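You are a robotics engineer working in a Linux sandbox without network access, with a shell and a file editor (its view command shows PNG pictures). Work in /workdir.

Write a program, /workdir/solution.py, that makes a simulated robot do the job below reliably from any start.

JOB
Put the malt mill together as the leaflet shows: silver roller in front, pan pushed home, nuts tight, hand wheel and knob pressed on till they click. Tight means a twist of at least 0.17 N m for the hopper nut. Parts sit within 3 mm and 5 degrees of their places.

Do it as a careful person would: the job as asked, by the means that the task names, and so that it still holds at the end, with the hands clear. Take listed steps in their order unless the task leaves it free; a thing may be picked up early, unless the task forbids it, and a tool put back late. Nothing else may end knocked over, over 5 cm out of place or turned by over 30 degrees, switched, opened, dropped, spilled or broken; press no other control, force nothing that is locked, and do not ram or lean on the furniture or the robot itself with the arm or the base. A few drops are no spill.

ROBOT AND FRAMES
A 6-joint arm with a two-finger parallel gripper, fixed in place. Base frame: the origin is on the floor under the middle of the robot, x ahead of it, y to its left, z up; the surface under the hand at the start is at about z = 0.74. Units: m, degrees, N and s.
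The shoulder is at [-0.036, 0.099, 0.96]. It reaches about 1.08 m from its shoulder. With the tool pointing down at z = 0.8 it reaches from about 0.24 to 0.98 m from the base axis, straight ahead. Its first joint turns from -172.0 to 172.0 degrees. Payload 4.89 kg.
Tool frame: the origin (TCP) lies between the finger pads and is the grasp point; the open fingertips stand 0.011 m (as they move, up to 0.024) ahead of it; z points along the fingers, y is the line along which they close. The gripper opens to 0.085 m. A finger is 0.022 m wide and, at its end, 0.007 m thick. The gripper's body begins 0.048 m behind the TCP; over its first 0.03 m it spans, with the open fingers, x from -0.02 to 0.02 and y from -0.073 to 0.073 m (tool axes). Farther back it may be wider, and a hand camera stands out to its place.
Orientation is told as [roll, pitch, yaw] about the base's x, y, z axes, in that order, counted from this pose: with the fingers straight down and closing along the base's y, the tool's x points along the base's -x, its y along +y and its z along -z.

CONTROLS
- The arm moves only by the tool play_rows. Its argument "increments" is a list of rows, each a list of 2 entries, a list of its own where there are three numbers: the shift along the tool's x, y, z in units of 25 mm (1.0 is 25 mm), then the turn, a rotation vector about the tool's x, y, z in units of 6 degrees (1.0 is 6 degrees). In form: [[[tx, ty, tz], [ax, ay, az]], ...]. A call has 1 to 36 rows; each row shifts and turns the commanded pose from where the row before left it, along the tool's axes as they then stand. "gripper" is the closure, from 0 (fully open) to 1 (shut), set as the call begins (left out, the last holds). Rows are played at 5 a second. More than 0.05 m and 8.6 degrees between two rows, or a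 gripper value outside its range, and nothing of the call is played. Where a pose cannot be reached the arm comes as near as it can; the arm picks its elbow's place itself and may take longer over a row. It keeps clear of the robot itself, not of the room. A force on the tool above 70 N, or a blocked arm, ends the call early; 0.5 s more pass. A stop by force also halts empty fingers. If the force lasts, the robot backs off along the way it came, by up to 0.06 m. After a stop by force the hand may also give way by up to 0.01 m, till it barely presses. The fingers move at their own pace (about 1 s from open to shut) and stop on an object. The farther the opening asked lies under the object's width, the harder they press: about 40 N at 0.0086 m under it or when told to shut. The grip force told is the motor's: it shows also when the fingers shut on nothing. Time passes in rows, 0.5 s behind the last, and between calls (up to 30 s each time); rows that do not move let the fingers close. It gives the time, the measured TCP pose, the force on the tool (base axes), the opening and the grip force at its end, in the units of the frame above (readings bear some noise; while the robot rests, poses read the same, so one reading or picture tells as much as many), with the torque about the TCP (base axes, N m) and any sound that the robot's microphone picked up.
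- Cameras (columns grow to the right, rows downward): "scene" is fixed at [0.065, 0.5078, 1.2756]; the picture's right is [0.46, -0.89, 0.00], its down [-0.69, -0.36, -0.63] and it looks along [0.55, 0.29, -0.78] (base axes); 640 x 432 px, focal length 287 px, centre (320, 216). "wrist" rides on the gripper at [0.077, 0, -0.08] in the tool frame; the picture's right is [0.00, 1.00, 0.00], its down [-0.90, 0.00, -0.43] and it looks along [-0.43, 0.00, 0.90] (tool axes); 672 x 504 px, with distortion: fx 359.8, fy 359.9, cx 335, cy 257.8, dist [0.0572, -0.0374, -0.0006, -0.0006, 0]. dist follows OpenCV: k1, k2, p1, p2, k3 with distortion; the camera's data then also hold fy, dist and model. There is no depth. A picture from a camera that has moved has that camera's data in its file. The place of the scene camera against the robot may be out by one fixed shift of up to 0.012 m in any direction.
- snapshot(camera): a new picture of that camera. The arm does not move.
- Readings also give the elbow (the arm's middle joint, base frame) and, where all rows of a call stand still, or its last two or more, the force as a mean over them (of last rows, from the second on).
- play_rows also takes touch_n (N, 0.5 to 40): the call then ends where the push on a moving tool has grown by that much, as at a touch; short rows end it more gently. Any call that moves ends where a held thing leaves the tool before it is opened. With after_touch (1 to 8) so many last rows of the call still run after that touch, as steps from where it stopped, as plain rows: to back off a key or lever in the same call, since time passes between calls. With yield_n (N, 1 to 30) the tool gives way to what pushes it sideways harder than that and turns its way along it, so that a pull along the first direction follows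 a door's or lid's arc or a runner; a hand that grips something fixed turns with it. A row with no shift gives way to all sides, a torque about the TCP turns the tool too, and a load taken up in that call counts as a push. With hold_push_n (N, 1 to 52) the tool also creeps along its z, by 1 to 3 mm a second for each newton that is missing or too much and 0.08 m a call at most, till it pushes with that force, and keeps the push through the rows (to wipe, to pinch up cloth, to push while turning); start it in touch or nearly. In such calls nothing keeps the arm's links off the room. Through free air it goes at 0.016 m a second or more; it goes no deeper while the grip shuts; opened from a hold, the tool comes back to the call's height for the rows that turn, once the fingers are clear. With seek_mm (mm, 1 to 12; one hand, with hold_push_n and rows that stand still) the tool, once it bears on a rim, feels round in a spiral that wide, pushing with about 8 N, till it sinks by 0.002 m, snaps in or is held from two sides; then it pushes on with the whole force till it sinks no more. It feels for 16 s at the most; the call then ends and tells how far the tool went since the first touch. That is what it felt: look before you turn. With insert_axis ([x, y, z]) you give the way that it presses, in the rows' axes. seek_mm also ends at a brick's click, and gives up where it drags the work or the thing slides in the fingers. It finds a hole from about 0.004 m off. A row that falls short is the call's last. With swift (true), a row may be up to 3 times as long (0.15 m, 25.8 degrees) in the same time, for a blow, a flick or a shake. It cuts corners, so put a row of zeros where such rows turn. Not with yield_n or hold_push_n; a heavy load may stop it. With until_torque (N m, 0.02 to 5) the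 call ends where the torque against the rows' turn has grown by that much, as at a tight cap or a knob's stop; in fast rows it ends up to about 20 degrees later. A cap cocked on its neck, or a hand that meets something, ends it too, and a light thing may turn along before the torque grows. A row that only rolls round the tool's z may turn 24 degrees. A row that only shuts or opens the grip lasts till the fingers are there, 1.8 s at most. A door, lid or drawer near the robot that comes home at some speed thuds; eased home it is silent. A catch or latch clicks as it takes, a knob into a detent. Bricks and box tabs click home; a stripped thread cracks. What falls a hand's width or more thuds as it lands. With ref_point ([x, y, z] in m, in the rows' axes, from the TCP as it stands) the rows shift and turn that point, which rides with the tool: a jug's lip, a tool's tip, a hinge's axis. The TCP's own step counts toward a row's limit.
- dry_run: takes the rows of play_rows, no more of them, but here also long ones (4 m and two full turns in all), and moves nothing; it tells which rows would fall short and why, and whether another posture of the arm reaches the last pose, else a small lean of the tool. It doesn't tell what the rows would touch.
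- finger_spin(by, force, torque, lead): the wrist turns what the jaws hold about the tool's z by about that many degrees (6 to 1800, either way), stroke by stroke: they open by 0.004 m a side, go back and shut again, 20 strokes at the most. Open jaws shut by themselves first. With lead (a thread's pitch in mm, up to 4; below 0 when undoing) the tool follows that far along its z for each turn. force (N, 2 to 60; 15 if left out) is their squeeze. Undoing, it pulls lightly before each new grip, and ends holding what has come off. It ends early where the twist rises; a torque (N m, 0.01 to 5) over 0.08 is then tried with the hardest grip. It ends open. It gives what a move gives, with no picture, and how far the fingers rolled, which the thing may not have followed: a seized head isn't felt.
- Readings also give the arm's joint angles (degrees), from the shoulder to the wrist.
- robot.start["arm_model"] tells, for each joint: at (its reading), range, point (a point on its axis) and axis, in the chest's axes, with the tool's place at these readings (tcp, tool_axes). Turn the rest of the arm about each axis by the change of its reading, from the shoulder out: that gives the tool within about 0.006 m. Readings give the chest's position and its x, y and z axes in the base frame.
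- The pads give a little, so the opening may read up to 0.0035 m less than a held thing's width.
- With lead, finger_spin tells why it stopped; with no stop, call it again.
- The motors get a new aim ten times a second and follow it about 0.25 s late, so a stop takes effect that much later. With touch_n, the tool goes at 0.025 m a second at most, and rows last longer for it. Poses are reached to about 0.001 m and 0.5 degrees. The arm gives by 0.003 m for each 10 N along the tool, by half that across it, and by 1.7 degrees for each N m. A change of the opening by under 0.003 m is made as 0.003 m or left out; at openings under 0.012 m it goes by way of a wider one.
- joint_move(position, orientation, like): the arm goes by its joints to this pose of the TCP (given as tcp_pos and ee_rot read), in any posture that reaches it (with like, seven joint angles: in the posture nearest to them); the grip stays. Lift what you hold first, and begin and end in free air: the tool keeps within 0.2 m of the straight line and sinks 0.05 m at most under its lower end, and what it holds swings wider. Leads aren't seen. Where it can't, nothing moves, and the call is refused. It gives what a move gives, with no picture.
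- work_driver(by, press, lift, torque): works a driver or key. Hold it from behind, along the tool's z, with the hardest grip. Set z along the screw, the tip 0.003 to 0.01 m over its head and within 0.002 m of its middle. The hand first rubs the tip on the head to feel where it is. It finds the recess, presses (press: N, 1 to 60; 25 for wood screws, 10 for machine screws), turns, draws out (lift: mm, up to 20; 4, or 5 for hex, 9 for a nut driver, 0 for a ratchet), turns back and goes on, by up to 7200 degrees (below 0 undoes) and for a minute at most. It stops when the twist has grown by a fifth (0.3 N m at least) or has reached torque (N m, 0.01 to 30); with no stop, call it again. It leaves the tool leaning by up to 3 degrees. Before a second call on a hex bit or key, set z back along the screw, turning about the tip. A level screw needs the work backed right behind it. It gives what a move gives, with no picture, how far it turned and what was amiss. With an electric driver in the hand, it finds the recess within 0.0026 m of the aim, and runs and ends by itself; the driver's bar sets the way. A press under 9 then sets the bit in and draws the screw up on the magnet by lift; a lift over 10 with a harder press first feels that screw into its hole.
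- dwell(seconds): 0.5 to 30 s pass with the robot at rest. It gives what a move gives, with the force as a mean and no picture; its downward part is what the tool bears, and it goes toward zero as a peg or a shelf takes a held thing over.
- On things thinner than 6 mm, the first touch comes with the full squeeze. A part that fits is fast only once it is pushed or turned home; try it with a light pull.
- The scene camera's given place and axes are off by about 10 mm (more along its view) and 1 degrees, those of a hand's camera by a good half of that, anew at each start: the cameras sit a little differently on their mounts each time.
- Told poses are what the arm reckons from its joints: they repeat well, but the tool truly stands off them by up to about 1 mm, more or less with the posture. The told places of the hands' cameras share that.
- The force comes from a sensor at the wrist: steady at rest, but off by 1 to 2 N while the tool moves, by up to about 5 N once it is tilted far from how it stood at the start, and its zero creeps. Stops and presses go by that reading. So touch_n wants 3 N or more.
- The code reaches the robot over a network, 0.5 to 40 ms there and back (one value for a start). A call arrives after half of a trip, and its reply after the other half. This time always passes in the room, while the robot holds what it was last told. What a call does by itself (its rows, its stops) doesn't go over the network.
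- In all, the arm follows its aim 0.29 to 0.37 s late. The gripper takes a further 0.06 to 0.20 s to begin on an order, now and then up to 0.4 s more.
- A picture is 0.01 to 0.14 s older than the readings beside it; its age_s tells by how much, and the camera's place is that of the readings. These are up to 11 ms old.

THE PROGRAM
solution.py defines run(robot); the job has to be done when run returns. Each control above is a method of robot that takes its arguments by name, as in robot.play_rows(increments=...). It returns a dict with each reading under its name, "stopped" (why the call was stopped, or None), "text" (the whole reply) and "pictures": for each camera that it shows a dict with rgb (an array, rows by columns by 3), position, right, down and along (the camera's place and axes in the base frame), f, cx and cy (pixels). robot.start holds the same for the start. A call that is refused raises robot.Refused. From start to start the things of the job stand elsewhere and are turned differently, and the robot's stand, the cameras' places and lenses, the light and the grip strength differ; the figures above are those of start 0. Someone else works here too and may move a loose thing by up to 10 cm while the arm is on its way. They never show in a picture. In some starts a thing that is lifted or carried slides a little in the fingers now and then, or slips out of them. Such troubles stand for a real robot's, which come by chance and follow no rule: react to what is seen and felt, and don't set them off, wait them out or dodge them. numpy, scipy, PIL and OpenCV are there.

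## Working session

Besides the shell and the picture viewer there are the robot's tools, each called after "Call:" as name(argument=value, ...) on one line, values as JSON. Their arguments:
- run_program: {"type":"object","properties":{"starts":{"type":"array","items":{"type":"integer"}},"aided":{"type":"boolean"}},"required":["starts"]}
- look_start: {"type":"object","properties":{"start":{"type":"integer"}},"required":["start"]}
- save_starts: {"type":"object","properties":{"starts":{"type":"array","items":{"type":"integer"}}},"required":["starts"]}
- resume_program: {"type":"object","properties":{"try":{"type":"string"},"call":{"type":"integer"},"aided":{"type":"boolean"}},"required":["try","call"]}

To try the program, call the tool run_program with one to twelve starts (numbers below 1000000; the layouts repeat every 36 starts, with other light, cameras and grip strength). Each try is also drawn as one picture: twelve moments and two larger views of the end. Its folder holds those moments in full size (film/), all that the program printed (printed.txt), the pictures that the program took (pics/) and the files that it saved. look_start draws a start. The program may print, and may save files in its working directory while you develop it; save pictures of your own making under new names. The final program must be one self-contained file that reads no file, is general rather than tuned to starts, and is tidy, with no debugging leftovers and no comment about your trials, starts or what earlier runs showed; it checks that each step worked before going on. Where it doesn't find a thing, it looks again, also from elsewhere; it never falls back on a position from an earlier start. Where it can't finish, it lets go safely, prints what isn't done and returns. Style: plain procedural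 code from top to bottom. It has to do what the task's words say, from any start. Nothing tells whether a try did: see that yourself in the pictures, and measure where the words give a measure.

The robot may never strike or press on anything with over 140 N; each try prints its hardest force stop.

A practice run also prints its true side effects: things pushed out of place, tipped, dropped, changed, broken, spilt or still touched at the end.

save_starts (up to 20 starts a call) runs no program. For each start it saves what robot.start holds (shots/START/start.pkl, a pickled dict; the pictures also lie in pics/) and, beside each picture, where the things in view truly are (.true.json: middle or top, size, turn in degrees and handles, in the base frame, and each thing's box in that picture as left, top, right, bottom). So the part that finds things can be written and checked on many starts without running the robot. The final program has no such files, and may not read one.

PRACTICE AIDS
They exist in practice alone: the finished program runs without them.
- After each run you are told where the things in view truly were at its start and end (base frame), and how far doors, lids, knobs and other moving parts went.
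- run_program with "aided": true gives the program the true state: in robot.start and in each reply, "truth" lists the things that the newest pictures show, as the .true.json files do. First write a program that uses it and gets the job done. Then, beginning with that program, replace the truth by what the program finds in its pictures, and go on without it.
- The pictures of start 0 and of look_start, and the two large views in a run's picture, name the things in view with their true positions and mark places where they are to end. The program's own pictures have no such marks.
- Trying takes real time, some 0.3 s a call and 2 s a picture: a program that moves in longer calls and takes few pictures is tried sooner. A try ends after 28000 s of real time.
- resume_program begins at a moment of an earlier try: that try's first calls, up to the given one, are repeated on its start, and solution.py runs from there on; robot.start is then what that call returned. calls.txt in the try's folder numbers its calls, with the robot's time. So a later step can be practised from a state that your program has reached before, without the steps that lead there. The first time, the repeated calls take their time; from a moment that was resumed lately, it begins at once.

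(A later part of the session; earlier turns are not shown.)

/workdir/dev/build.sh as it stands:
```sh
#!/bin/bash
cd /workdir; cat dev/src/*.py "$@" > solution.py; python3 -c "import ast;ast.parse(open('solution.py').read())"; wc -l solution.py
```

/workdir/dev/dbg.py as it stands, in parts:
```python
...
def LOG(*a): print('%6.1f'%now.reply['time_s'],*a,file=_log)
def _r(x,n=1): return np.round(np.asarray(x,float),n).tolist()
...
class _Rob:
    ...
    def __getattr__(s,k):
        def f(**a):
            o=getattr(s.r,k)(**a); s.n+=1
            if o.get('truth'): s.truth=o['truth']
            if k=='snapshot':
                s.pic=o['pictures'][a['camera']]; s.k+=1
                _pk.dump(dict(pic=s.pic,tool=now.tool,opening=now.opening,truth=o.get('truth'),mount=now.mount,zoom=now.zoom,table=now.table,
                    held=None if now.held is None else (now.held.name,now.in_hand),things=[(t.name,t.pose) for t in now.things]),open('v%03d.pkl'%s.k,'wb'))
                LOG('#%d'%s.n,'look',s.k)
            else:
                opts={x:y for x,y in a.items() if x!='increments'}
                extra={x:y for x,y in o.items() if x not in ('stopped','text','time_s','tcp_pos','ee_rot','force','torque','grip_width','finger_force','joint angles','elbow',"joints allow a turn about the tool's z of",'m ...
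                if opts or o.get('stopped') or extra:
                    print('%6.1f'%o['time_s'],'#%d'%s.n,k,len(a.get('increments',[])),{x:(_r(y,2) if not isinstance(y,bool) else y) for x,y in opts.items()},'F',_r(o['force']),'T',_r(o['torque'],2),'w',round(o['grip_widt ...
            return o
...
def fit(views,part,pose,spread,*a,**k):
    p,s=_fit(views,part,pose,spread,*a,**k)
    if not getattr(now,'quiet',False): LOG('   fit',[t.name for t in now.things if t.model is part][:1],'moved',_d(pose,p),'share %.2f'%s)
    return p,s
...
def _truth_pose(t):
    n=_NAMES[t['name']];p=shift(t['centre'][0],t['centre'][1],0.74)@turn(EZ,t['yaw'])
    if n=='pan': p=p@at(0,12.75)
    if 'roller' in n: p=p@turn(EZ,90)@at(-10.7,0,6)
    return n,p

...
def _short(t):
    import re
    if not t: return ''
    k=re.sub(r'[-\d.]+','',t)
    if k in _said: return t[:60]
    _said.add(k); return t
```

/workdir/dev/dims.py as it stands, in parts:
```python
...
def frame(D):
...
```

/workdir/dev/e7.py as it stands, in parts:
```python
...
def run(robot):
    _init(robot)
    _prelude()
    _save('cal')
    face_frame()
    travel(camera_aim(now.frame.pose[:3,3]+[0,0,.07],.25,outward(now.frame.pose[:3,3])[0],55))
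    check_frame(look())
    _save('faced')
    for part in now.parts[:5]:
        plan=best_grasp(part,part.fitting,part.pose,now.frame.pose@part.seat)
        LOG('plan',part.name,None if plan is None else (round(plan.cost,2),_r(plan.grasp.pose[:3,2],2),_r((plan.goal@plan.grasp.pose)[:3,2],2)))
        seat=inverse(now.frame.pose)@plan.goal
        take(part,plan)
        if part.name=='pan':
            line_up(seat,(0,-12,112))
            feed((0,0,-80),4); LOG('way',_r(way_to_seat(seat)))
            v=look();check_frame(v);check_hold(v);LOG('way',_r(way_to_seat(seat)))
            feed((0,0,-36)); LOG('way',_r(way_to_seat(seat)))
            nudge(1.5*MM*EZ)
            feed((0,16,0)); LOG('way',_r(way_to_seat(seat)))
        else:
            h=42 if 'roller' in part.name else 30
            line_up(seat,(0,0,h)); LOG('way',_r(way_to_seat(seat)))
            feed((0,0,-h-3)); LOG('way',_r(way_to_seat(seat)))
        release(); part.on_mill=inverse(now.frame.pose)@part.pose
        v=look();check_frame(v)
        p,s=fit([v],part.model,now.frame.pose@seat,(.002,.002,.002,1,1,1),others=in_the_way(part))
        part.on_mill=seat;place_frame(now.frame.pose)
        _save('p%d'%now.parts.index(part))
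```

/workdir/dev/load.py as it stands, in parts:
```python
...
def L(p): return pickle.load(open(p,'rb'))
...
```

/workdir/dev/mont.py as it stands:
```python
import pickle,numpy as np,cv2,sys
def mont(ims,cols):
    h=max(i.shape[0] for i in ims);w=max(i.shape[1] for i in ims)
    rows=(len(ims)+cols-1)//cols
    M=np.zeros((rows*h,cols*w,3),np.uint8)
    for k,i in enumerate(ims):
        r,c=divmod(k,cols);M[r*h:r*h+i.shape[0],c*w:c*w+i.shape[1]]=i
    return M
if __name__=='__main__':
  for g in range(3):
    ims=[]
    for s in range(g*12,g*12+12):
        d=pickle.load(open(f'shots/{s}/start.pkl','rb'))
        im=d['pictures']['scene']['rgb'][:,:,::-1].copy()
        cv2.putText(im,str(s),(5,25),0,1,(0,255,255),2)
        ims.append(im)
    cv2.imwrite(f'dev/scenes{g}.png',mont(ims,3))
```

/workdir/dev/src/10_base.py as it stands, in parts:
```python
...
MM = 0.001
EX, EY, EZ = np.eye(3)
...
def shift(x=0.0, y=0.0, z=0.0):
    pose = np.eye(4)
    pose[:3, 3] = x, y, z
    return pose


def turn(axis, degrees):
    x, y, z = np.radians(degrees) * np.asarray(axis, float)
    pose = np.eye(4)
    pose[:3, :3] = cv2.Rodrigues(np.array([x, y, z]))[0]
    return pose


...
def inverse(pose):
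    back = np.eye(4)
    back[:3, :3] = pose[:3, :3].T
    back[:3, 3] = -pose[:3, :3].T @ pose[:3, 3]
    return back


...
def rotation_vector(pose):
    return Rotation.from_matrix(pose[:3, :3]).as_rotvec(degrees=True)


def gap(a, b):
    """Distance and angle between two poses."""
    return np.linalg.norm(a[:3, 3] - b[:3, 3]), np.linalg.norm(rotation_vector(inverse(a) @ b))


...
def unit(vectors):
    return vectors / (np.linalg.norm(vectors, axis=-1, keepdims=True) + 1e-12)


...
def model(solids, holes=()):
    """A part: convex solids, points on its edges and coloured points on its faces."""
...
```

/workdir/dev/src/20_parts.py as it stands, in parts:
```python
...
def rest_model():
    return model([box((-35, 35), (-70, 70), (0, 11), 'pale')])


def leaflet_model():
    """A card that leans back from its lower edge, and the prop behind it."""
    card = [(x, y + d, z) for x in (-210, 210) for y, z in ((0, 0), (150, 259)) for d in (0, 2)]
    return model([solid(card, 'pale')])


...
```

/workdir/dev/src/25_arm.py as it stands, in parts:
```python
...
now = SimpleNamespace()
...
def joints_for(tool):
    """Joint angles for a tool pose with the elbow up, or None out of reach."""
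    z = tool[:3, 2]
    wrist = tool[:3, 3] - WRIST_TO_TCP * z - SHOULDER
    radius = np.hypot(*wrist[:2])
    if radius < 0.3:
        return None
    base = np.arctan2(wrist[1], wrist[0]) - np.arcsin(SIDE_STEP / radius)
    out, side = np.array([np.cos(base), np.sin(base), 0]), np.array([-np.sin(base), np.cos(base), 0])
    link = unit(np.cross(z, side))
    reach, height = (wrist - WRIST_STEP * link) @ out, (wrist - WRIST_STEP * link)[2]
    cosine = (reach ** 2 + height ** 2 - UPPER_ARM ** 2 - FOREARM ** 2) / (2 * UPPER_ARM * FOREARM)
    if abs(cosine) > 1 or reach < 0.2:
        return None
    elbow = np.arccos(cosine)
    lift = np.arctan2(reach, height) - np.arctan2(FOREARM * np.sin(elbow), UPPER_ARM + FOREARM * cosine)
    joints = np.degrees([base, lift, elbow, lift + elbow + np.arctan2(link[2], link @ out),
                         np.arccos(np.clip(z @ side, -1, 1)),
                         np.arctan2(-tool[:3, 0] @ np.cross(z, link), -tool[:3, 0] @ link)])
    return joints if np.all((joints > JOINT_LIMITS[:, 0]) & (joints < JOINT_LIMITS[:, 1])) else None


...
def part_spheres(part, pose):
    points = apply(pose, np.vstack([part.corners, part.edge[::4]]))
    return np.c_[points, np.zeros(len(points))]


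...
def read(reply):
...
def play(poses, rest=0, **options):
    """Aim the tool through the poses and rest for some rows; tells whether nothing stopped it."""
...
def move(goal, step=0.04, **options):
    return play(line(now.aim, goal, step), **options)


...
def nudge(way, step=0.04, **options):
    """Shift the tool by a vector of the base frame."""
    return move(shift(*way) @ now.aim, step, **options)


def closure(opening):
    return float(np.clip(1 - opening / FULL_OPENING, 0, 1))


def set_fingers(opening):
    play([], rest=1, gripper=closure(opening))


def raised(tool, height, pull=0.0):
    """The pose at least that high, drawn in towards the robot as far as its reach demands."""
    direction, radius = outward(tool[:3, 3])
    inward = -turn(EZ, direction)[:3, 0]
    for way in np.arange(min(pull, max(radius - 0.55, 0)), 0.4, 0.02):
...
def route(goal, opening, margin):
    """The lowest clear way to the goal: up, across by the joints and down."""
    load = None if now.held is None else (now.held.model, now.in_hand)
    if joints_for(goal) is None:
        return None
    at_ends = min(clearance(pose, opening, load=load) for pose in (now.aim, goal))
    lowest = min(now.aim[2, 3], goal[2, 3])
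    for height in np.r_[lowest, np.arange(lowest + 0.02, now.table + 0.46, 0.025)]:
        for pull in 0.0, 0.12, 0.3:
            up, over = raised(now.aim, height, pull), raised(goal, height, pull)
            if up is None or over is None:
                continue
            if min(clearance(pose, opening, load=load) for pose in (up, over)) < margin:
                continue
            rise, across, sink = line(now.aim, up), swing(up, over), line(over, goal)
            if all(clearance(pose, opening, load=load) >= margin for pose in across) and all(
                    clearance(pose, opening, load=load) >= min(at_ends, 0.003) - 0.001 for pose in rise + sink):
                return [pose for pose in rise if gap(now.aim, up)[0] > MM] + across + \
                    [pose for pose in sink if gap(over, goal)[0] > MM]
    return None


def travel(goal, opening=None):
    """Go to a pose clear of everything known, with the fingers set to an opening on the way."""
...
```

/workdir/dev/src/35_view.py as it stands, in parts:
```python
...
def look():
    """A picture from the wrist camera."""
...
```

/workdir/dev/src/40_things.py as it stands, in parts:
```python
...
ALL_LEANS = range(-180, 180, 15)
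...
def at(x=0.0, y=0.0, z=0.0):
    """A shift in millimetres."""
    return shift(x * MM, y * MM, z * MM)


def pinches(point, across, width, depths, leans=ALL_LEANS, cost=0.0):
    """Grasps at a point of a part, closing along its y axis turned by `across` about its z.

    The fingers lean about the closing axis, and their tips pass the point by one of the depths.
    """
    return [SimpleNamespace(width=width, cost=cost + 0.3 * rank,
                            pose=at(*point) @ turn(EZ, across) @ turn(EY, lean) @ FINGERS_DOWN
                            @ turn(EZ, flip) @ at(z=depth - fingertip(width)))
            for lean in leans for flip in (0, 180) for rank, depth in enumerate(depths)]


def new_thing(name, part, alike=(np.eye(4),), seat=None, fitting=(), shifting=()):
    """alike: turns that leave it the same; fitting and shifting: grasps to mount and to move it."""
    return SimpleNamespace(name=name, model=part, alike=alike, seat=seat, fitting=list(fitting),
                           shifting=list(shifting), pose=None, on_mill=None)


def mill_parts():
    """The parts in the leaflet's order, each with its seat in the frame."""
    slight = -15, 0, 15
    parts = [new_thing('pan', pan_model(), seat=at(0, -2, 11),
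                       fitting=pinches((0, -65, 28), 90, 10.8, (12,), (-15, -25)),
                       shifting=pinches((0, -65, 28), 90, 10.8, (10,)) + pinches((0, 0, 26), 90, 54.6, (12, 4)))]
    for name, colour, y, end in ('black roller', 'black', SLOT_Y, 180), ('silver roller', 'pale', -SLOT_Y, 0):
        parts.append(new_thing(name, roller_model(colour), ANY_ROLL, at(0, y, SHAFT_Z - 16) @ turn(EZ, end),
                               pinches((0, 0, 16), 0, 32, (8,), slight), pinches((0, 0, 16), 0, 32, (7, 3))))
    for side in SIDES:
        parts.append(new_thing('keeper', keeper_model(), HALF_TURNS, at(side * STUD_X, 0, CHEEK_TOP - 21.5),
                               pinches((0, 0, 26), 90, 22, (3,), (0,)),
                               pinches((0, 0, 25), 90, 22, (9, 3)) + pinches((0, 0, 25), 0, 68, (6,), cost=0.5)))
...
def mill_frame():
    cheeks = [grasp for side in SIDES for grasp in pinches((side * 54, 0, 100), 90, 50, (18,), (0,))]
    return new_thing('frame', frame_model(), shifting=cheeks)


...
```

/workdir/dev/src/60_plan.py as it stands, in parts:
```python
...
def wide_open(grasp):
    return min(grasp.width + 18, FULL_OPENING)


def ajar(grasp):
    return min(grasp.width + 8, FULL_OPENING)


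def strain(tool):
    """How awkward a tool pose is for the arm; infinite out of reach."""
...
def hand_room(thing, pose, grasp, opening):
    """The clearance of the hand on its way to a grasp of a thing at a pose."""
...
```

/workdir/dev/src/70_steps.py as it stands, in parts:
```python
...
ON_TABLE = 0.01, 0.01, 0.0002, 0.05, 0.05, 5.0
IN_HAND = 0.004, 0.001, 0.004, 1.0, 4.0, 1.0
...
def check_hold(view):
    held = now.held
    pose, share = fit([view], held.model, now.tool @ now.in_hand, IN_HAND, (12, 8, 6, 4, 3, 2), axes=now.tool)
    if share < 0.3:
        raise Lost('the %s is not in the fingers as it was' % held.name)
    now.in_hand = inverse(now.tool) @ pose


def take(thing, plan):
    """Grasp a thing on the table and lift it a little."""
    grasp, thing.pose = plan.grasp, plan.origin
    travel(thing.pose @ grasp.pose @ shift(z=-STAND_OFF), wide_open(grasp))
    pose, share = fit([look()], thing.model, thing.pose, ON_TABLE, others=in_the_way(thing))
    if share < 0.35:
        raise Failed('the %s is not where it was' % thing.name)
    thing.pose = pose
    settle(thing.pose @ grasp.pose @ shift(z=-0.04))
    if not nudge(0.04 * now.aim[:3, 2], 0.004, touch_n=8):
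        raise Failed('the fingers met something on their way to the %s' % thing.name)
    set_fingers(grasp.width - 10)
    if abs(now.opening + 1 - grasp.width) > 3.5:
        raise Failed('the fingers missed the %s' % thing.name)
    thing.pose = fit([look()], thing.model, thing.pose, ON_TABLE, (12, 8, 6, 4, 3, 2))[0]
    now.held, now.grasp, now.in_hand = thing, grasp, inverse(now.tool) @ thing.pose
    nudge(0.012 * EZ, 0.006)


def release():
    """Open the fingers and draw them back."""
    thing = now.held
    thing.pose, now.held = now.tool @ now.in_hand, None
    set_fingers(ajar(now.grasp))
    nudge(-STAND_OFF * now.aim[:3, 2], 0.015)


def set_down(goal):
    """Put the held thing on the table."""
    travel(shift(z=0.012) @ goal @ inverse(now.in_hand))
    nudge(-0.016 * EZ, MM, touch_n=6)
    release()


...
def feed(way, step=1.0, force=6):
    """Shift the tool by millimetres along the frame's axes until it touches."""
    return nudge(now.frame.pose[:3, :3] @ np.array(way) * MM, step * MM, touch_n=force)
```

View /workdir/dev/v.png

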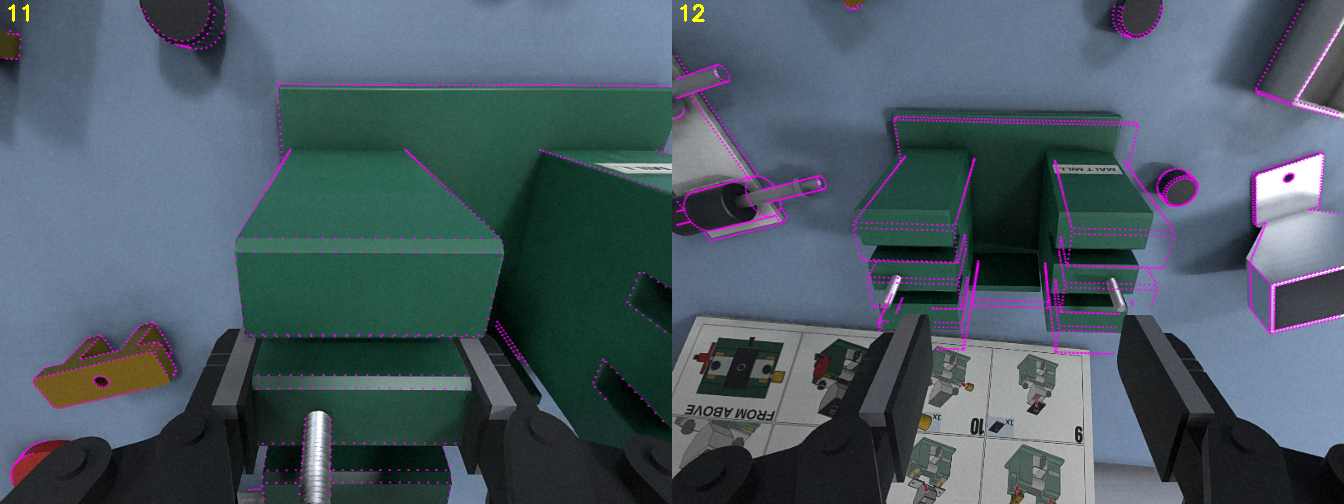

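```bash
cd /workdir && python3 - <<'EOF'
p='dev/src/25_arm.py'; s=open(p).read()
s=s.replace('''    return move(shift(*way) @ now.aim, step, **options)
''','''    return move(shift(*way) @ now.aim, step, **options)


def feel(way, step, force):
    """Shift the tool until it presses on something; tells whether it went the whole way."""
    start, before, along = now.aim, now.force, unit(way)
    for _ in range(4):
        if move(shift(*way) @ start, step, touch_n=force):
            return True
        if 'row\\'s line' in now.reply['stopped']:
            now.aim = shift(*along * (along @ (now.tool[:3, 3] - start[:3, 3]))) @ start
        if np.linalg.norm(now.force - before) > 0.5 * force:
            break
    return False
''')
open(p,'w').write(s)
p='dev/src/70_steps.py'; s=open(p).read()
s=s.replace("if not nudge(0.04 * now.aim[:3, 2], 0.004, touch_n=8):","if not feel(0.04 * now.aim[:3, 2], 0.004, 8):")
s=s.replace("    nudge(0.012 * EZ, 0.006)\n","    nudge(0.025 * EZ, 0.006)\n")
s=s.replace("""    travel(shift(z=0.012) @ goal @ inverse(now.in_hand))
    nudge(-0.016 * EZ, MM, touch_n=6)
    release()
""","""    thing = now.held
    travel(shift(z=0.025) @ goal @ inverse(now.in_hand))
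    play([], rest=3)
    feel(-0.0255 * EZ, 1.5 * MM, 30 if thing is now.frame else 8)
    release()
    thing.pose = goal
""")
s=s.replace("return nudge(now.frame.pose[:3, :3] @ np.array(way) * MM, step * MM, touch_n=force)","return feel(now.frame.pose[:3, :3] @ np.array(way) * MM, step * MM, force)")
open(p,'w').write(s)
EOF
dev/build.sh dev/dbg.py dev/e7.py
```

```text
1159 solution.py
```

Call:
run_program(starts=[17], aided=true)

```text
start 17: the program crashed; ended at 138 s after 71 calls; force stops 0; side effects: mm idler is still touched; picture: runs/013_start17/film.png
truly, at the start (base frame, m): mill frame middle [0.475, 0.533, 0.808], turned -117.0 degrees; grist pan middle [0.225, 0.551, 0.761], turned -50.0 degrees; drive roller middle [0.648, 0.308, 0.762], turned -113.0 degrees; idle roller middle [0.659, 0.392, 0.762], turned -113.0 degrees; bearing keeper middle [0.296, 0.409, 0.755], turned -140.0 degrees; bearing keeper middle [0.455, 0.341, 0.755], turned 168.0 degrees; malt hopper middle [0.307, 0.712, 0.777], turned -106.0 degrees; finger guard middle [0.069, 0.661, 0.751], turned 169.0 degrees; hopper lid middle [0.05, 0.803, 0.753], turned 101.0 degrees; hopper nut middle [0.364, 0.598, 0.752], turned 56.0 degrees; hopper nut middle [0.339, 0.475, 0.752], turned 28.0 degrees; hand wheel middle [0.533, 0.227, 0.76], turned -11.0 degrees; roller knob middle [0.185, 0.644, 0.753], turned 107.0 degrees
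truly, at the end (base frame, m): mill frame middle [0.484, 0.542, 0.818], turned -37.0 degrees; grist pan middle [0.472, 0.525, 0.786], turned -38.0 degrees; drive roller middle [0.648, 0.308, 0.762], turned -113.0 degrees; idle roller middle [0.478, 0.548, 0.878], turned 24.0 degrees; bearing keeper middle [0.296, 0.409, 0.755], turned -140.0 degrees; bearing keeper middle [0.455, 0.341, 0.755], turned 168.0 degrees; malt hopper middle [0.307, 0.712, 0.777], turned -106.0 degrees; finger guard middle [0.069, 0.661, 0.751], turned 169.0 degrees; hopper lid middle [0.05, 0.803, 0.753], turned 101.0 degrees; hopper nut middle [0.364, 0.598, 0.752], turned 56.0 degrees; hopper nut middle [0.339, 0.475, 0.752], turned 28.0 degrees; hand wheel middle [0.533, 0.227, 0.76], turned -11.0 degrees; roller knob middle [0.185, 0.644, 0.753], turned 107.0 degrees; mill leaflet middle [0.735, 0.656, 0.873], turned -44.0 degrees
Traceback (most recent call last):
  File "solution.py", line 1153, in run
    line_up(seat,(0,0,h)); LOG('way',_r(way_to_seat(seat)))
    ~~~~~~~^^^^^^^^^^^^^^
  File "solution.py", line 1077, in f
    LOG('>',name,*[x.name for x in a if hasattr(x,'name')]); return g(*a,**k)
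                                                                    ~^^^^^^^^
  File "solution.py", line 1029, in line_up
    check_frame(view)
    ~~~~~~~~~~~^^^^^^
  File "solution.py", line 976, in check_frame
    raise Failed('the frame is not where it was')
<run_path>.Failed: the frame is not where it was
```

```bash
cd /workdir && sed -n '/STATE cal/,$p' runs/013_start17/log.txt | cut -c1-330
```

```text
  34.7 STATE cal call 20
  34.7 > take frame
  43.9 #21 play_rows 32 {'gripper': 0.2} F [0.6, 0.2, 0.3] T [-0.01, 0.09, -0.01] w 68.4  
  43.9 #22 look 10
  43.9    fit ['frame'] moved [0.2, -0.1, 0.0, 0.0, 0.0, 0.1] share 0.90
  49.7 #25 play_rows 11 {'touch_n': 8.0} F [0.7, -0.5, 0.9] T [0.05, 0.1, 0.0] w 68.4  
  51.1 #26 play_rows 1 {'gripper': 0.53} F [0.3, -1.1, 0.7] T [0.64, -0.25, 0.07] w 49.9  
  51.1 #27 look 11
  51.1    fit ['frame'] moved [-0.1, 0.2, 0.1, 0.1, 0.0, -0.0] share 0.87
  53.3 > set_down
  63.1 #31 play_rows 17 {'touch_n': 30.0} F [0.2, -2.3, -17.2] T [-0.58, -0.71, 0.15] w 49.9  
  63.1 > release
  65.2 #32 play_rows 1 {'gripper': 0.32} F [0.0, 0.2, 0.8] T [-0.03, -0.01, 0.0] w 58.1  
  69.2 #35 look 12
  69.2    fit ['frame'] moved [1.3, 0.7, -0.3, 0.1, -0.0, -0.1] share 0.90
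  69.2 STATE faced call 35
  69.2 plan pan (np.float64(0.24), [0.0, 0.26, -0.97], [0.16, 0.21, -0.97])
  69.2 > take pan
  72.1 #36 play_rows 10 {'gripper': 0.66} F [0.9, 0.8, -0.7] T [-0.07, 0.09, -0.01] w 28.8  
  72.1 #37 look 13
  72.1    fit ['pan'] moved [-0.3, 0.1, -0.1, -0.0, -0.0, 0.1] share 0.78
  77.6 #40 play_rows 10 {'touch_n': 8.0} F [0.7, 1.2, -0.7] T [-0.15, 0.06, -0.02] w 28.8  
  79.1 #41 play_rows 1 {'gripper': 0.99} F [0.6, 1.1, -0.8] T [-0.14, 0.03, -0.02] w 12.0  
  79.1 #42 look 14
  79.1    fit ['pan'] moved [1.0, 1.1, -0.1, 0.0, -0.0, -0.4] share 0.55
  80.9 > line_up
  84.7 #45 look 15
  84.7    fit ['frame'] moved [0.1, 0.0, 0.1, 0.0, -0.0, -0.1] share 0.88
  84.7    fit ['pan'] moved [-0.6, 0.5, 1.3, 1.2, 0.2, 0.3] share 0.70
  91.7 #48 play_rows 20 {'touch_n': 6.0} F [1.1, -0.3, -1.3] T [0.04, 0.16, 0.04] w 12.0  
  91.7 way [-1.0, 12.1, -31.5]
  91.7 #49 look 16
  91.7    fit ['frame'] moved [0.1, 0.0, -0.2, 0.0, 0.0, -0.1] share 0.75
  91.7    fit ['pan'] moved [0.4, -0.3, 1.2, 1.1, -0.4, -0.1] share 0.69
  91.7 way [-1.2, 12.8, -32.6]
 100.0 #50 play_rows 36 {'touch_n': 6.0} F [1.5, -0.1, 0.7] T [0.17, 0.13, 0.05] w 12.0 stopped in row 36: the force on the tool changed by as much as was asked; the commanded pose now lies on the row's line, as far along as the tool got {'stopped in row 36': "the force on the tool changed by as much as was asked; the commanded 
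 101.7 #51 play_rows 7 {'touch_n': 6.0} F [0.9, 0.1, 0.7] T [0.14, 0.04, 0.03] w 12.0 stopped in row 6: the force on the tool changed by as much a {'stopped in row 6': "the force on the tool changed by as much as was asked; the commanded pose now lies on the row's line, as far along as the tool got"}
 103.3 #52 play_rows 7 {'touch_n': 6.0} F [0.0, 0.0, 0.9] T [0.15, -0.06, -0.01] w 12.0 stopped in row 6: the force on the tool changed by as much a {'stopped in row 6': "the force on the tool changed by as much as was asked; the commanded pose now lies on the row's line, as far along as the tool got"}
 104.9 #53 play_rows 7 {'touch_n': 6.0} F [0.4, -0.2, 1.2] T [0.17, -0.03, 0.01] w 12.0 stopped in row 5: the force on the tool changed by as much a {'stopped in row 5': "the force on the tool changed by as much as was asked; the commanded pose now lies on the row's line, as far along as the tool got"}
 104.9 way [-1.4, 12.0, -3.1]
 109.4 #55 play_rows 16 {'touch_n': 6.0} F [-0.4, 0.3, -1.1] T [-0.16, 0.03, 0.02] w 12.0 stopped in row 16: the force on the tool changed by as much  {'stopped in row 16': "the force on the tool changed by as much as was asked; the commanded pose now lies on the row's line, as far along as the tool got"}
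 110.7 #56 play_rows 4 {'touch_n': 6.0} F [-0.2, 0.2, -0.8] T [-0.1, 0.05, 0.03] w 12.0 stopped in row 4: the force on the tool changed by as much a {'stopped in row 4': "the force on the tool changed by as much as was asked; the commanded pose now lies on the row's line, as far along as the tool got"}
 112.1 #57 play_rows 4 {'touch_n': 6.0} F [-0.1, -0.4, -0.9] T [-0.04, 0.1, 0.04] w 12.0 stopped in row 4: the force on the tool changed by as much a {'stopped in row 4': "the force on the tool changed by as much as was asked; the commanded pose now lies on the row's line, as far along as the tool got"}
 113.4 #58 play_rows 4 {'touch_n': 6.0} F [0.4, -0.4, -0.4] T [-0.05, 0.15, 0.03] w 12.0 stopped in row 4: the force on the tool changed by as much a {'stopped in row 4': "the force on the tool changed by as much as was asked; the commanded pose now lies on the row's line, as far along as the tool got"}
 113.4 way [-1.2, 0.6, -4.0]
 113.4 > release
 114.5 #59 play_rows 1 {'gripper': 0.78} F [0.9, 0.5, 0.0] T [-0.05, 0.11, 0.01] w 18.7  
 116.1 #61 look 17
 116.1    fit ['frame'] moved [0.1, -0.0, 0.2, 0.0, -0.0, 0.2] share 0.77
 116.1    fit ['pan'] moved [0.9, 0.3, 1.6, 0.9, 0.1, 0.1] share 0.78
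 116.1 STATE p0 call 61
 116.1 plan black roller (np.float64(0.52), [0.0, 0.0, -1.0], [0.0, 0.0, -1.0])
 116.1 > take black roller
 121.2 #62 play_rows 19 {'gripper': 0.41} F [0.1, -0.2, 0.1] T [0.03, 0.01, -0.01] w 49.9  
 121.2 #63 look 18
 121.2    fit ['black roller'] moved [-0.3, -0.2, -0.1, -0.0, 0.0, 0.0] share 0.48
 126.9 #66 play_rows 11 {'touch_n': 8.0} F [-0.6, 0.4, 0.0] T [-0.05, -0.08, 0.01] w 49.9  
 128.4 #67 play_rows 1 {'gripper': 0.74} F [0.0, 0.7, 0.4] T [-0.01, -0.02, 0.01] w 31.7  
 128.4 #68 look 19
 128.4    fit ['black roller'] moved [-0.3, -0.3, 0.0, -0.0, 0.0, -0.3] share 0.34
 130.1 > line_up
 138.2 #71 look 20
 138.2    fit ['frame'] moved [0.0, 0.2, 0.0, -0.0, -0.0, -0.5] share 0.17
```

```bash
cd /workdir && python3 dev/show.py 013 14 16 17 18 19 20 -c 3 -s 0.9
```

```text
(no output)
```

View /workdir/dev/v.png

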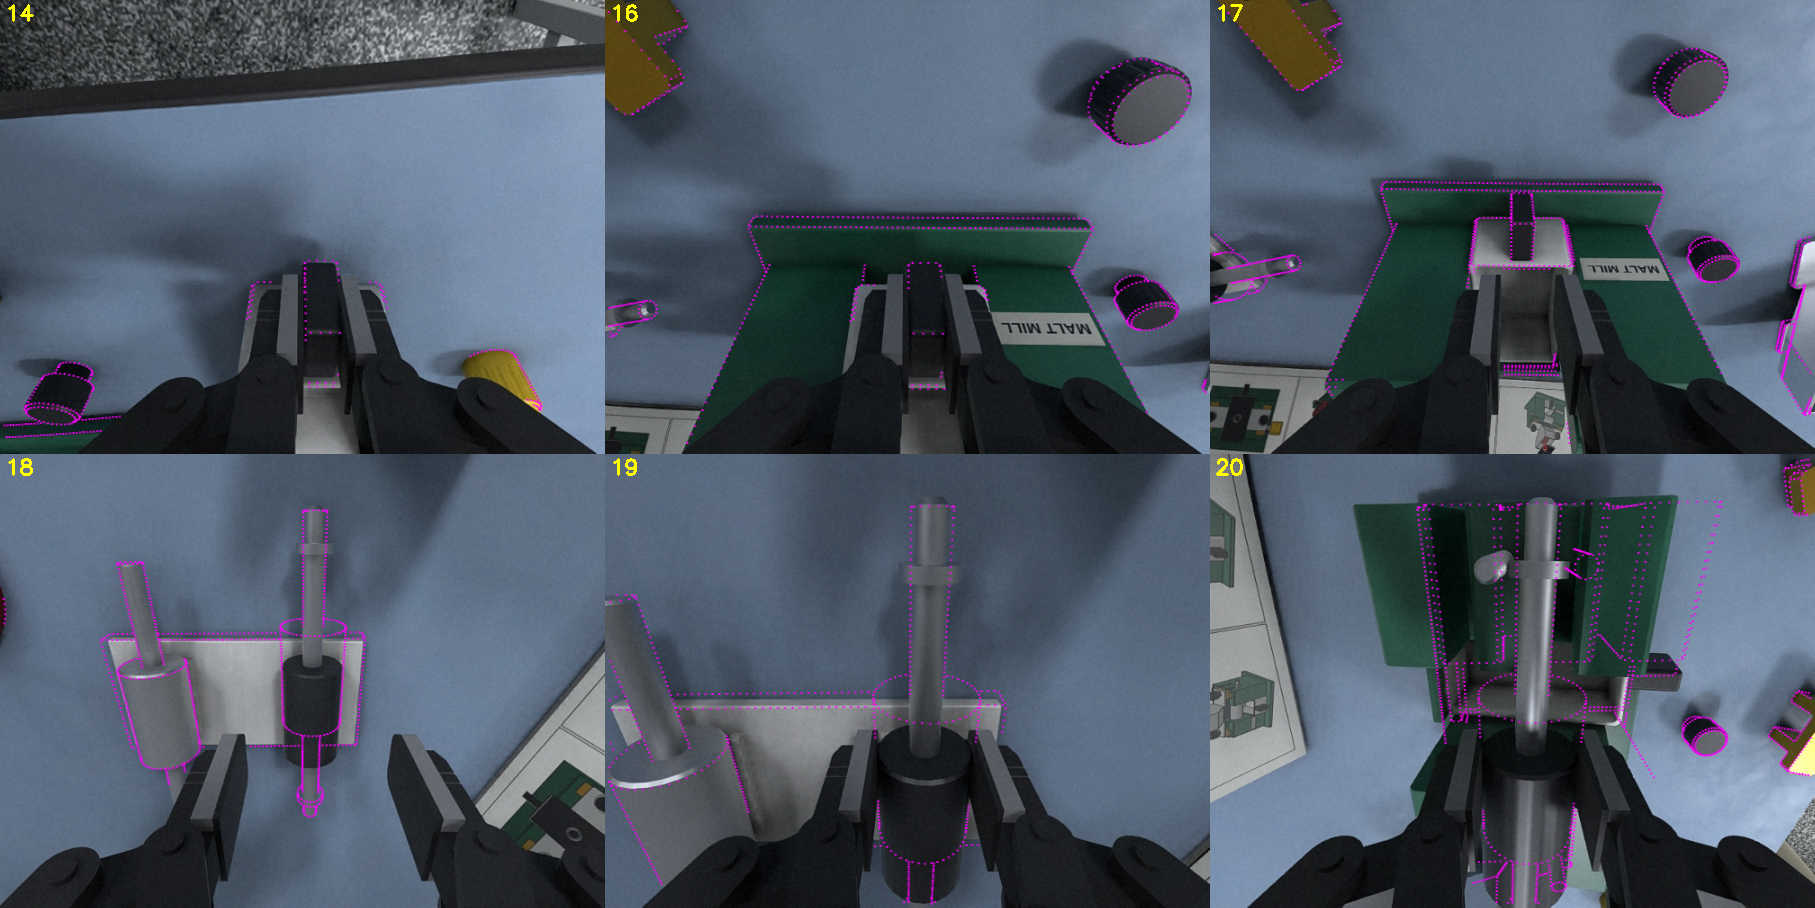

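```bash
cd /workdir && python3 - <<'EOF'
p='dev/dbg.py'; s=open(p).read()
s=s.replace("if 'roller' in n: p=p@turn(EZ,90)@at(-10.7,0,6)","if 'roller' in n: p=p@turn(EZ,90 if 'silver' in n else -90)@at(-10.7,0,6)")
s=s.replace("'chest position','chest axes')}","'chest position','chest axes') and not x.startswith('stopped')}")
s=s.replace("if k in _said: return t[:60]","if k in _said: return t[:40]")
open(p,'w').write(s)
p='dev/src/25_arm.py'; s=open(p).read()
s=s.replace("np.vstack([part.corners, part.edge[::4]])","np.vstack([part.corners, part.edge[::4], part.face[::2]])")
a=s.index('def feel(');b=s.index('def closure(')
s=s[:a]+'''def feel(way, step, force):
    """Shift the tool until it presses on something twice at one spot; tells whether it got through."""
    start, along, got = now.aim, unit(way), -np.inf
    offset = along @ (now.tool[:3, 3] - start[:3, 3])
    for _ in range(6):
        if move(shift(*way) @ start, step, touch_n=force):
            return True
        before, got = got, along @ (now.tool[:3, 3] - start[:3, 3])
        if 'on the row' not in now.reply['stopped']:
            break
        now.aim = shift(*along * got) @ start
        if got < before + 0.8 * MM:
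            break
    return False


'''+s[b:]
s=s.replace("    offset = along @ (now.tool[:3, 3] - start[:3, 3])\n","")
open(p,'w').write(s)
p='dev/src/40_things.py'; s=open(p).read()
s=s.replace("def pinches(point, across, width, depths, leans=ALL_LEANS, cost=0.0):","def pinches(point, across, width, depths, leans=ALL_LEANS, flips=(0, 180), cost=0.0):")
s=s.replace("for flip in (0, 180) for","for flip in flips for")
s=s.replace("fitting=pinches((0, -65, 28), 90, 10.8, (12,), (-15, -25)),","fitting=pinches((0, -65, 28), 90, 10.8, (8,), (-32, -40), (180,))\n                       + pinches((0, -65, 28), 90, 10.8, (12,), (-15,), (0,), cost=1.5),")
open(p,'w').write(s)
p='dev/src/70_steps.py'; s=open(p).read()
s=s.replace("feel(-0.0255 * EZ, 1.5 * MM, 30 if thing is now.frame else 8)","feel(-0.033 * EZ, 1.5 * MM, 12 if thing is now.frame else 6)")
s=s.replace("""    thing.pose = fit([look()], thing.model, thing.pose, ON_TABLE, (12, 8, 6, 4, 3, 2))[0]
    now.held, now.grasp, now.in_hand = thing, grasp, inverse(now.tool) @ thing.pose
    nudge(0.025 * EZ, 0.006)
""","""    now.held, now.grasp, now.in_hand = thing, grasp, squeezed(inverse(now.tool) @ thing.pose, grasp)
    nudge(0.025 * EZ, 0.006)
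    check_hold(look())
""")
s=s.replace('''def take(''','''def squeezed(in_hand, grasp):
    """A part's pose in the hand once the pads have centred it and laid it flat."""
    miss = in_hand @ grasp.pose
    return shift(miss[0, 3], 0, miss[2, 3]) @ turn(EY, rotation_vector(miss)[1]) @ inverse(grasp.pose)


def take(''')
s=s.replace("""    now.in_hand = inverse(now.tool) @ pose
""","""    s0 = fit([view], held.model, now.tool @ now.in_hand, np.array(IN_HAND) / 100, (2,), axes=now.tool)[1]
    LOG('   in hand', _r(np.r_[(inverse(now.tool) @ (pose @ np.r_[held.model.middle, 1]) - now.in_hand @ np.r_[held.model.middle, 1])[:3] / MM, rotation_vector(inverse(now.tool) @ pose @ inverse(now.in_hand))]), 's0 %.2f s1 %.2f' % (s0, share))
""")
open(p,'w').write(s)
p='dev/e7.py'; s=open(p).read()
s=s.replace("now.parts[:5]","now.parts[:6]").replace("h=42 if 'roller' in part.name else 30","h=42 if 'roller' in part.name else 30 if part.name=='keeper' else 22")
open(p,'w').write(s)
p='dev/dbg.py'; s=open(p).read()
s=s.replace("if not getattr(now,'quiet',False):","if not getattr(now,'quiet',False) and 'axes' not in k:")
open(p,'w').write(s)
EOF
dev/build.sh dev/dbg.py dev/e7.py
```

```text
1169 solution.py
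```

Call:
run_program(starts=[17], aided=true)

```text
start 17: the program crashed; ended at 128 s after 65 calls; force stops 0; side effects: mm idler is still touched; picture: runs/014_start17/film.png
truly, at the start (base frame, m): mill frame middle [0.475, 0.533, 0.808], turned -117.0 degrees; grist pan middle [0.225, 0.551, 0.761], turned -50.0 degrees; drive roller middle [0.648, 0.308, 0.762], turned -113.0 degrees; idle roller middle [0.659, 0.392, 0.762], turned -113.0 degrees; bearing keeper middle [0.296, 0.409, 0.755], turned -140.0 degrees; bearing keeper middle [0.455, 0.341, 0.755], turned 168.0 degrees; malt hopper middle [0.307, 0.712, 0.777], turned -106.0 degrees; finger guard middle [0.069, 0.661, 0.751], turned 169.0 degrees; hopper lid middle [0.05, 0.803, 0.753], turned 101.0 degrees; hopper nut middle [0.364, 0.598, 0.752], turned 56.0 degrees; hopper nut middle [0.339, 0.475, 0.752], turned 28.0 degrees; hand wheel middle [0.533, 0.227, 0.76], turned -11.0 degrees; roller knob middle [0.185, 0.644, 0.753], turned 107.0 degrees
truly, at the end (base frame, m): mill frame middle [0.484, 0.542, 0.819], turned -38.0 degrees; grist pan middle [0.471, 0.525, 0.786], turned -38.0 degrees; drive roller middle [0.648, 0.308, 0.762], turned -113.0 degrees; idle roller middle [0.476, 0.549, 0.869], turned -128.0 degrees; bearing keeper middle [0.296, 0.409, 0.755], turned -140.0 degrees; bearing keeper middle [0.455, 0.341, 0.755], turned 168.0 degrees; malt hopper middle [0.307, 0.712, 0.777], turned -106.0 degrees; finger guard middle [0.069, 0.661, 0.751], turned 169.0 degrees; hopper lid middle [0.05, 0.803, 0.753], turned 101.0 degrees; hopper nut middle [0.364, 0.598, 0.752], turned 56.0 degrees; hopper nut middle [0.339, 0.475, 0.752],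 turned 28.0 degrees; hand wheel middle [0.533, 0.227, 0.76], turned -11.0 degrees; roller knob middle [0.185, 0.644, 0.753], turned 107.0 degrees; mill leaflet middle [0.735, 0.656, 0.873], turned -44.0 degrees; roller rest middle [0.653, 0.35, 0.745], turned -23.0 degrees
Traceback (most recent call last):
  File "solution.py", line 1163, in run
    line_up(seat,(0,0,h)); LOG('way',_r(way_to_seat(seat)))
    ~~~~~~~^^^^^^^^^^^^^^
  File "solution.py", line 1087, in f
    LOG('>',name,*[x.name for x in a if hasattr(x,'name')]); return g(*a,**k)
                                                                    ~^^^^^^^^
  File "solution.py", line 1039, in line_up
    check_frame(view)
    ~~~~~~~~~~~^^^^^^
  File "solution.py", line 979, in check_frame
    raise Failed('the frame is not where it was')
<run_path>.Failed: the frame is not where it was
```

```bash
cd /workdir && sed -n '/> set_down/,$p' runs/014_start17/log.txt | grep -v ' look ' | sed 's/play_rows//; s/T \[[^]]*\]//' | cut -c1-170
```

```text
  55.2 > set_down
  66.0 #31  23 {'touch_n': 12.0} F [0.4, -1.5, -19.2]  w 49.9 stopped in row 23: the force on the tool changed by as much as was asked; the commanded pose now lies on the
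  67.7 #32  7 {'touch_n': 12.0} F [-1.5, -0.3, -20.0]  w 49.9 stopped in row 6: the force on the tool  
  67.7 > release
  69.4 #33  1 {'gripper': 0.32} F [0.8, 0.3, 0.5]  w 57.6  
  72.6    fit ['frame'] moved [1.4, 0.3, -0.1, 0.1, -0.0, -0.0] share 0.89
  72.6 STATE faced call 36
  72.6 plan pan (np.float64(1.74), [0.0, 0.26, -0.97], [0.16, 0.2, -0.97])
  72.6 > take pan
  75.6 #37  10 {'gripper': 0.66} F [1.0, 0.3, -1.2]  w 28.8  
  75.6    fit ['pan'] moved [0.1, -0.1, -0.1, 0.0, -0.0, 0.0] share 0.73
  80.0 #40  10 {'touch_n': 8.0} F [0.9, 0.8, -0.3]  w 28.8  
  81.5 #41  1 {'gripper': 0.99} F [0.8, 0.7, -0.6]  w 12.0  
  83.2    in hand [-1.2, -0.3, -0.2, 0.1, -1.1, 0.3] s0 0.45 s1 0.78
  83.2 > line_up
  87.2    fit ['frame'] moved [-0.1, 0.0, 0.2, 0.0, -0.0, -0.0] share 0.93
  87.2    in hand [-1.3, 0.1, -0.3, -0.0, -1.1, 0.2] s0 0.49 s1 0.80
  93.1 #47  20 {'touch_n': 6.0} F [0.8, 0.3, -1.0]  w 12.0  
  93.1 way [0.0, 11.3, -31.2]
  93.1    fit ['frame'] moved [0.1, 0.2, -0.2, 0.0, 0.0, -0.2] share 0.71
  93.1    in hand [-1.3, -0.2, -0.1, -0.2, -1.1, 0.2] s0 0.56 s1 0.80
  93.1 way [0.0, 11.5, -31.5]
 100.4 #49  36 {'touch_n': 6.0} F [0.9, 0.7, 0.4]  w 12.0 stopped in row 33: the force on the tool 
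 102.0 #50  6 {'touch_n': 6.0} F [1.1, 0.5, 0.2]  w 12.0 stopped in row 5: the force on the tool  
 102.0 way [-0.7, 11.5, -1.9]
 106.6 #52  17 {'touch_n': 6.0} F [0.2, -0.1, -1.8]  w 12.0 stopped in row 16: the force on the tool 
 107.9 #53  5 {'touch_n': 6.0} F [0.0, 0.1, -1.5]  w 12.0 stopped in row 4: the force on the tool  
 107.9 way [-0.2, 0.9, -3.0]
 107.9 > release
 109.0 #54  1 {'gripper': 0.78} F [0.6, 0.8, -1.3]  w 18.7  
 110.7    fit ['frame'] moved [0.2, 0.0, 0.2, 0.0, -0.0, 0.1] share 0.80
 110.7    fit ['pan'] moved [-0.1, 0.5, 1.7, 0.9, -0.1, 0.3] share 0.77
 110.7 STATE p0 call 56
 110.7 plan black roller (np.float64(0.5), [0.0, 0.0, -1.0], [0.0, 0.0, -1.0])
 110.7 > take black roller
 115.8 #57  19 {'gripper': 0.41} F [0.2, -0.2, 0.3]  w 49.9  
 115.8    fit ['black roller'] moved [0.1, 0.4, -0.0, -0.0, -0.0, -0.1] share 0.84
 120.3 #60  10 {'touch_n': 8.0} F [0.3, 0.1, 0.6]  w 49.9  
 121.7 #61  1 {'gripper': 0.74} F [0.4, 2.0, 0.8]  w 31.7  
 123.4    in hand [0.2, 0.0, 0.0, -0.0, -0.0, -0.0] s0 0.87 s1 0.89
 123.4 > line_up
 127.5    fit ['frame'] moved [-0.3, 0.0, -0.0, -0.0, 0.0, 0.4] share 0.17
```

```bash
cd /workdir && python3 - <<'EOF'
p='dev/src/25_arm.py'; s=open(p).read()
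a=s.index('                return [pose for pose in rise');b=s.index('    return None\n\n\ndef travel')
s=s[:a]+'''                return (rise + [up] * 2 if gap(now.aim, up)[0] > MM else []) + across + \\
                    ([over] * 2 + sink if gap(over, goal)[0] > MM else [])
'''+s[b:]
open(p,'w').write(s)
EOF
cat >> dev/load.py <<'EOF'
def state(path):
    now.frame,now.parts=mill_frame(),mill_parts()
    now.things=[now.frame]+now.parts+[new_thing('rest',rest_model()),new_thing('leaflet',leaflet_model())]
    d=L(glob.glob('/workdir/runs/'+path)[0]); now.aim,now.mount,now.zoom,now.table,now.room=[d[k] for k in('aim','mount','zoom','table','room')]; now.tool=now.aim; now.opening=85
    for t,(p,o) in zip(now.things,d['things']): t.pose,t.on_mill=p,o
np.set_printoptions(precision=3,suppress=True,linewidth=160)
EOF
cat > dev/t2.py <<'EOF'
exec(open('/workdir/dev/load.py').read())
state('014*/state_faced.pkl')
p=now.parts[0]
for g in p.fitting:
    for pose,op in((p.pose,wide_open(g)),(now.frame.pose@p.seat,ajar(g))):
        print(g.pose[:3,2],g.pose[:3,0],strain(pose@g.pose),hand_room(p,pose,g,op),joints_for(pose@g.pose))
EOF
python3 dev/t2.py
```

```text
[ 0.     0.53  -0.848] [-0.     0.848  0.53 ] 0.9328852764652448 0.016559035656855903 [  69.022   32.176  133.905  194.791  104.767 -155.041]
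[ 0.     0.53  -0.848] [-0.     0.848  0.53 ] 0.9965602197354118 0.011749999999999965 [ 35.436  33.404 126.849 191.235  81.266 165.789]
[ 0.     0.643 -0.766] [-0.     0.766  0.643] 1.219370616465192 0.01591790267199089 [  71.107   37.591  135.449  208.807  109.238 -155.417]
[ 0.     0.643 -0.766] [-0.     0.766  0.643] 1.284106399311404 0.01174999999999998 [ 34.306  37.656 129.97  206.326  78.682 166.219]
[ 0.     0.259 -0.966] [-0.    -0.966 -0.259] 0.12113318649190338 0.014814333711763106 [ 64.823  26.428 126.937 167.058  96.172  23.817]
[ 0.     0.259 -0.966] [-0.    -0.966 -0.259] 0.11561466818261125 0.01070253037165629 [ 37.664  30.321 116.505 161.447  86.301 -13.932]
```

```bash
cd /workdir && python3 - <<'EOF'
p='dev/src/40_things.py'; s=open(p).read()
s=s.replace("fitting=pinches((0, -65, 28), 90, 10.8, (8,), (-32, -40), (180,))\n                       + pinches((0, -65, 28), 90, 10.8, (12,), (-15,), (0,), cost=1.5),","fitting=pinches((0, -65, 28), 90, 10.8, (12,), (-15, -32)),")
s=s.replace("leans=ALL_LEANS, flips=(0, 180), cost","leans=ALL_LEANS, cost").replace("for flip in flips for","for flip in (0, 180) for")
open(p,'w').write(s)
EOF
dev/build.sh dev/dbg.py dev/e7.py
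cat > dev/lg.sh <<'EOF'
#!/bin/bash
# lg.sh run from-pattern [to-pattern]
sed -n "/$2/,${3:+/}${3:-\$}${3:+/}p" /workdir/runs/$1*/log.txt | grep -v ' look ' | sed 's/play_rows//; s/stopped in row/STOP/; s/: the force on the tool *$//; s/, / /g' | cut -c1-${W:-170}
EOF
chmod +x dev/lg.sh
```

```text
1168 solution.py
```

Call:
run_program(starts=[17], aided=true)

```text
start 17: the program crashed; ended at 82 s after 42 calls; force stops 0; side effects: mm pan is still touched; picture: runs/015_start17/film.png
truly, at the start (base frame, m): mill frame middle [0.475, 0.533, 0.808], turned -117.0 degrees; grist pan middle [0.225, 0.551, 0.761], turned -50.0 degrees; drive roller middle [0.648, 0.308, 0.762], turned -113.0 degrees; idle roller middle [0.659, 0.392, 0.762], turned -113.0 degrees; bearing keeper middle [0.296, 0.409, 0.755], turned -140.0 degrees; bearing keeper middle [0.455, 0.341, 0.755], turned 168.0 degrees; malt hopper middle [0.307, 0.712, 0.777], turned -106.0 degrees; finger guard middle [0.069, 0.661, 0.751], turned 169.0 degrees; hopper lid middle [0.05, 0.803, 0.753], turned 101.0 degrees; hopper nut middle [0.364, 0.598, 0.752], turned 56.0 degrees; hopper nut middle [0.339, 0.475, 0.752], turned 28.0 degrees; hand wheel middle [0.533, 0.227, 0.76], turned -11.0 degrees; roller knob middle [0.185, 0.644, 0.753], turned 107.0 degrees
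truly, at the end (base frame, m): mill frame middle [0.476, 0.532, 0.808], turned -38.0 degrees; grist pan middle [0.172, 0.541, 0.761], turned -50.0 degrees; drive roller middle [0.648, 0.308, 0.762], turned -113.0 degrees; idle roller middle [0.659, 0.392, 0.762], turned -113.0 degrees; bearing keeper middle [0.296, 0.409, 0.755], turned -140.0 degrees; bearing keeper middle [0.455, 0.341, 0.755], turned 168.0 degrees; malt hopper middle [0.307, 0.712, 0.777], turned -106.0 degrees; finger guard middle [0.069, 0.661, 0.751], turned 169.0 degrees; hopper lid middle [0.05, 0.803, 0.753], turned 101.0 degrees; hopper nut middle [0.364, 0.598, 0.752], turned 56.0 degrees; hopper nut middle [0.339, 0.475, 0.752], turned 28.0 degrees; hand wheel middle [0.533, 0.227, 0.76], turned -11.0 degrees; roller knob middle [0.185, 0.644, 0.753], turned 107.0 degrees
Traceback (most recent call last):
  File "solution.py", line 1152, in run
    take(part,plan)
    ~~~~^^^^^^^^^^^
  File "solution.py", line 1086, in f
    LOG('>',name,*[x.name for x in a if hasattr(x,'name')]); return g(*a,**k)
                                                                    ~^^^^^^^^
  File "solution.py", line 1010, in take
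    raise Failed('the fingers missed the %s' % thing.name)
<run_path>.Failed: the fingers missed the pan
```

```bash
cd /workdir && dev/lg.sh 015 'STATE p0'
```

```text
(no output)
```

```bash
cd /workdir && dev/lg.sh 015 'STATE faced'; python3 dev/show.py 015 12 -n pan
```

```text
  73.2 STATE faced call 37
  73.2 plan pan (np.float64(0.24) [0.0 0.26 -0.97] [0.16 0.21 -0.97])
  73.2 > take pan
  76.0 #38  10 {'gripper': 0.66} F [1.8 1.5 -0.7] T [-0.18 0.22 0.0] w 28.8  
  76.0    fit ['pan'] moved [0.0 0.2 -0.1 0.0 -0.0 -0.0] share 0.70
  80.5 #41  10 {'touch_n': 8.0} F [0.3 0.9 -0.7] T [-0.12 0.0 -0.02] w 28.8  
  82.0 #42  1 {'gripper': 0.99} F [0.2 0.8 -0.7] T [-0.1 -0.01 -0.02] w 2.9  
```

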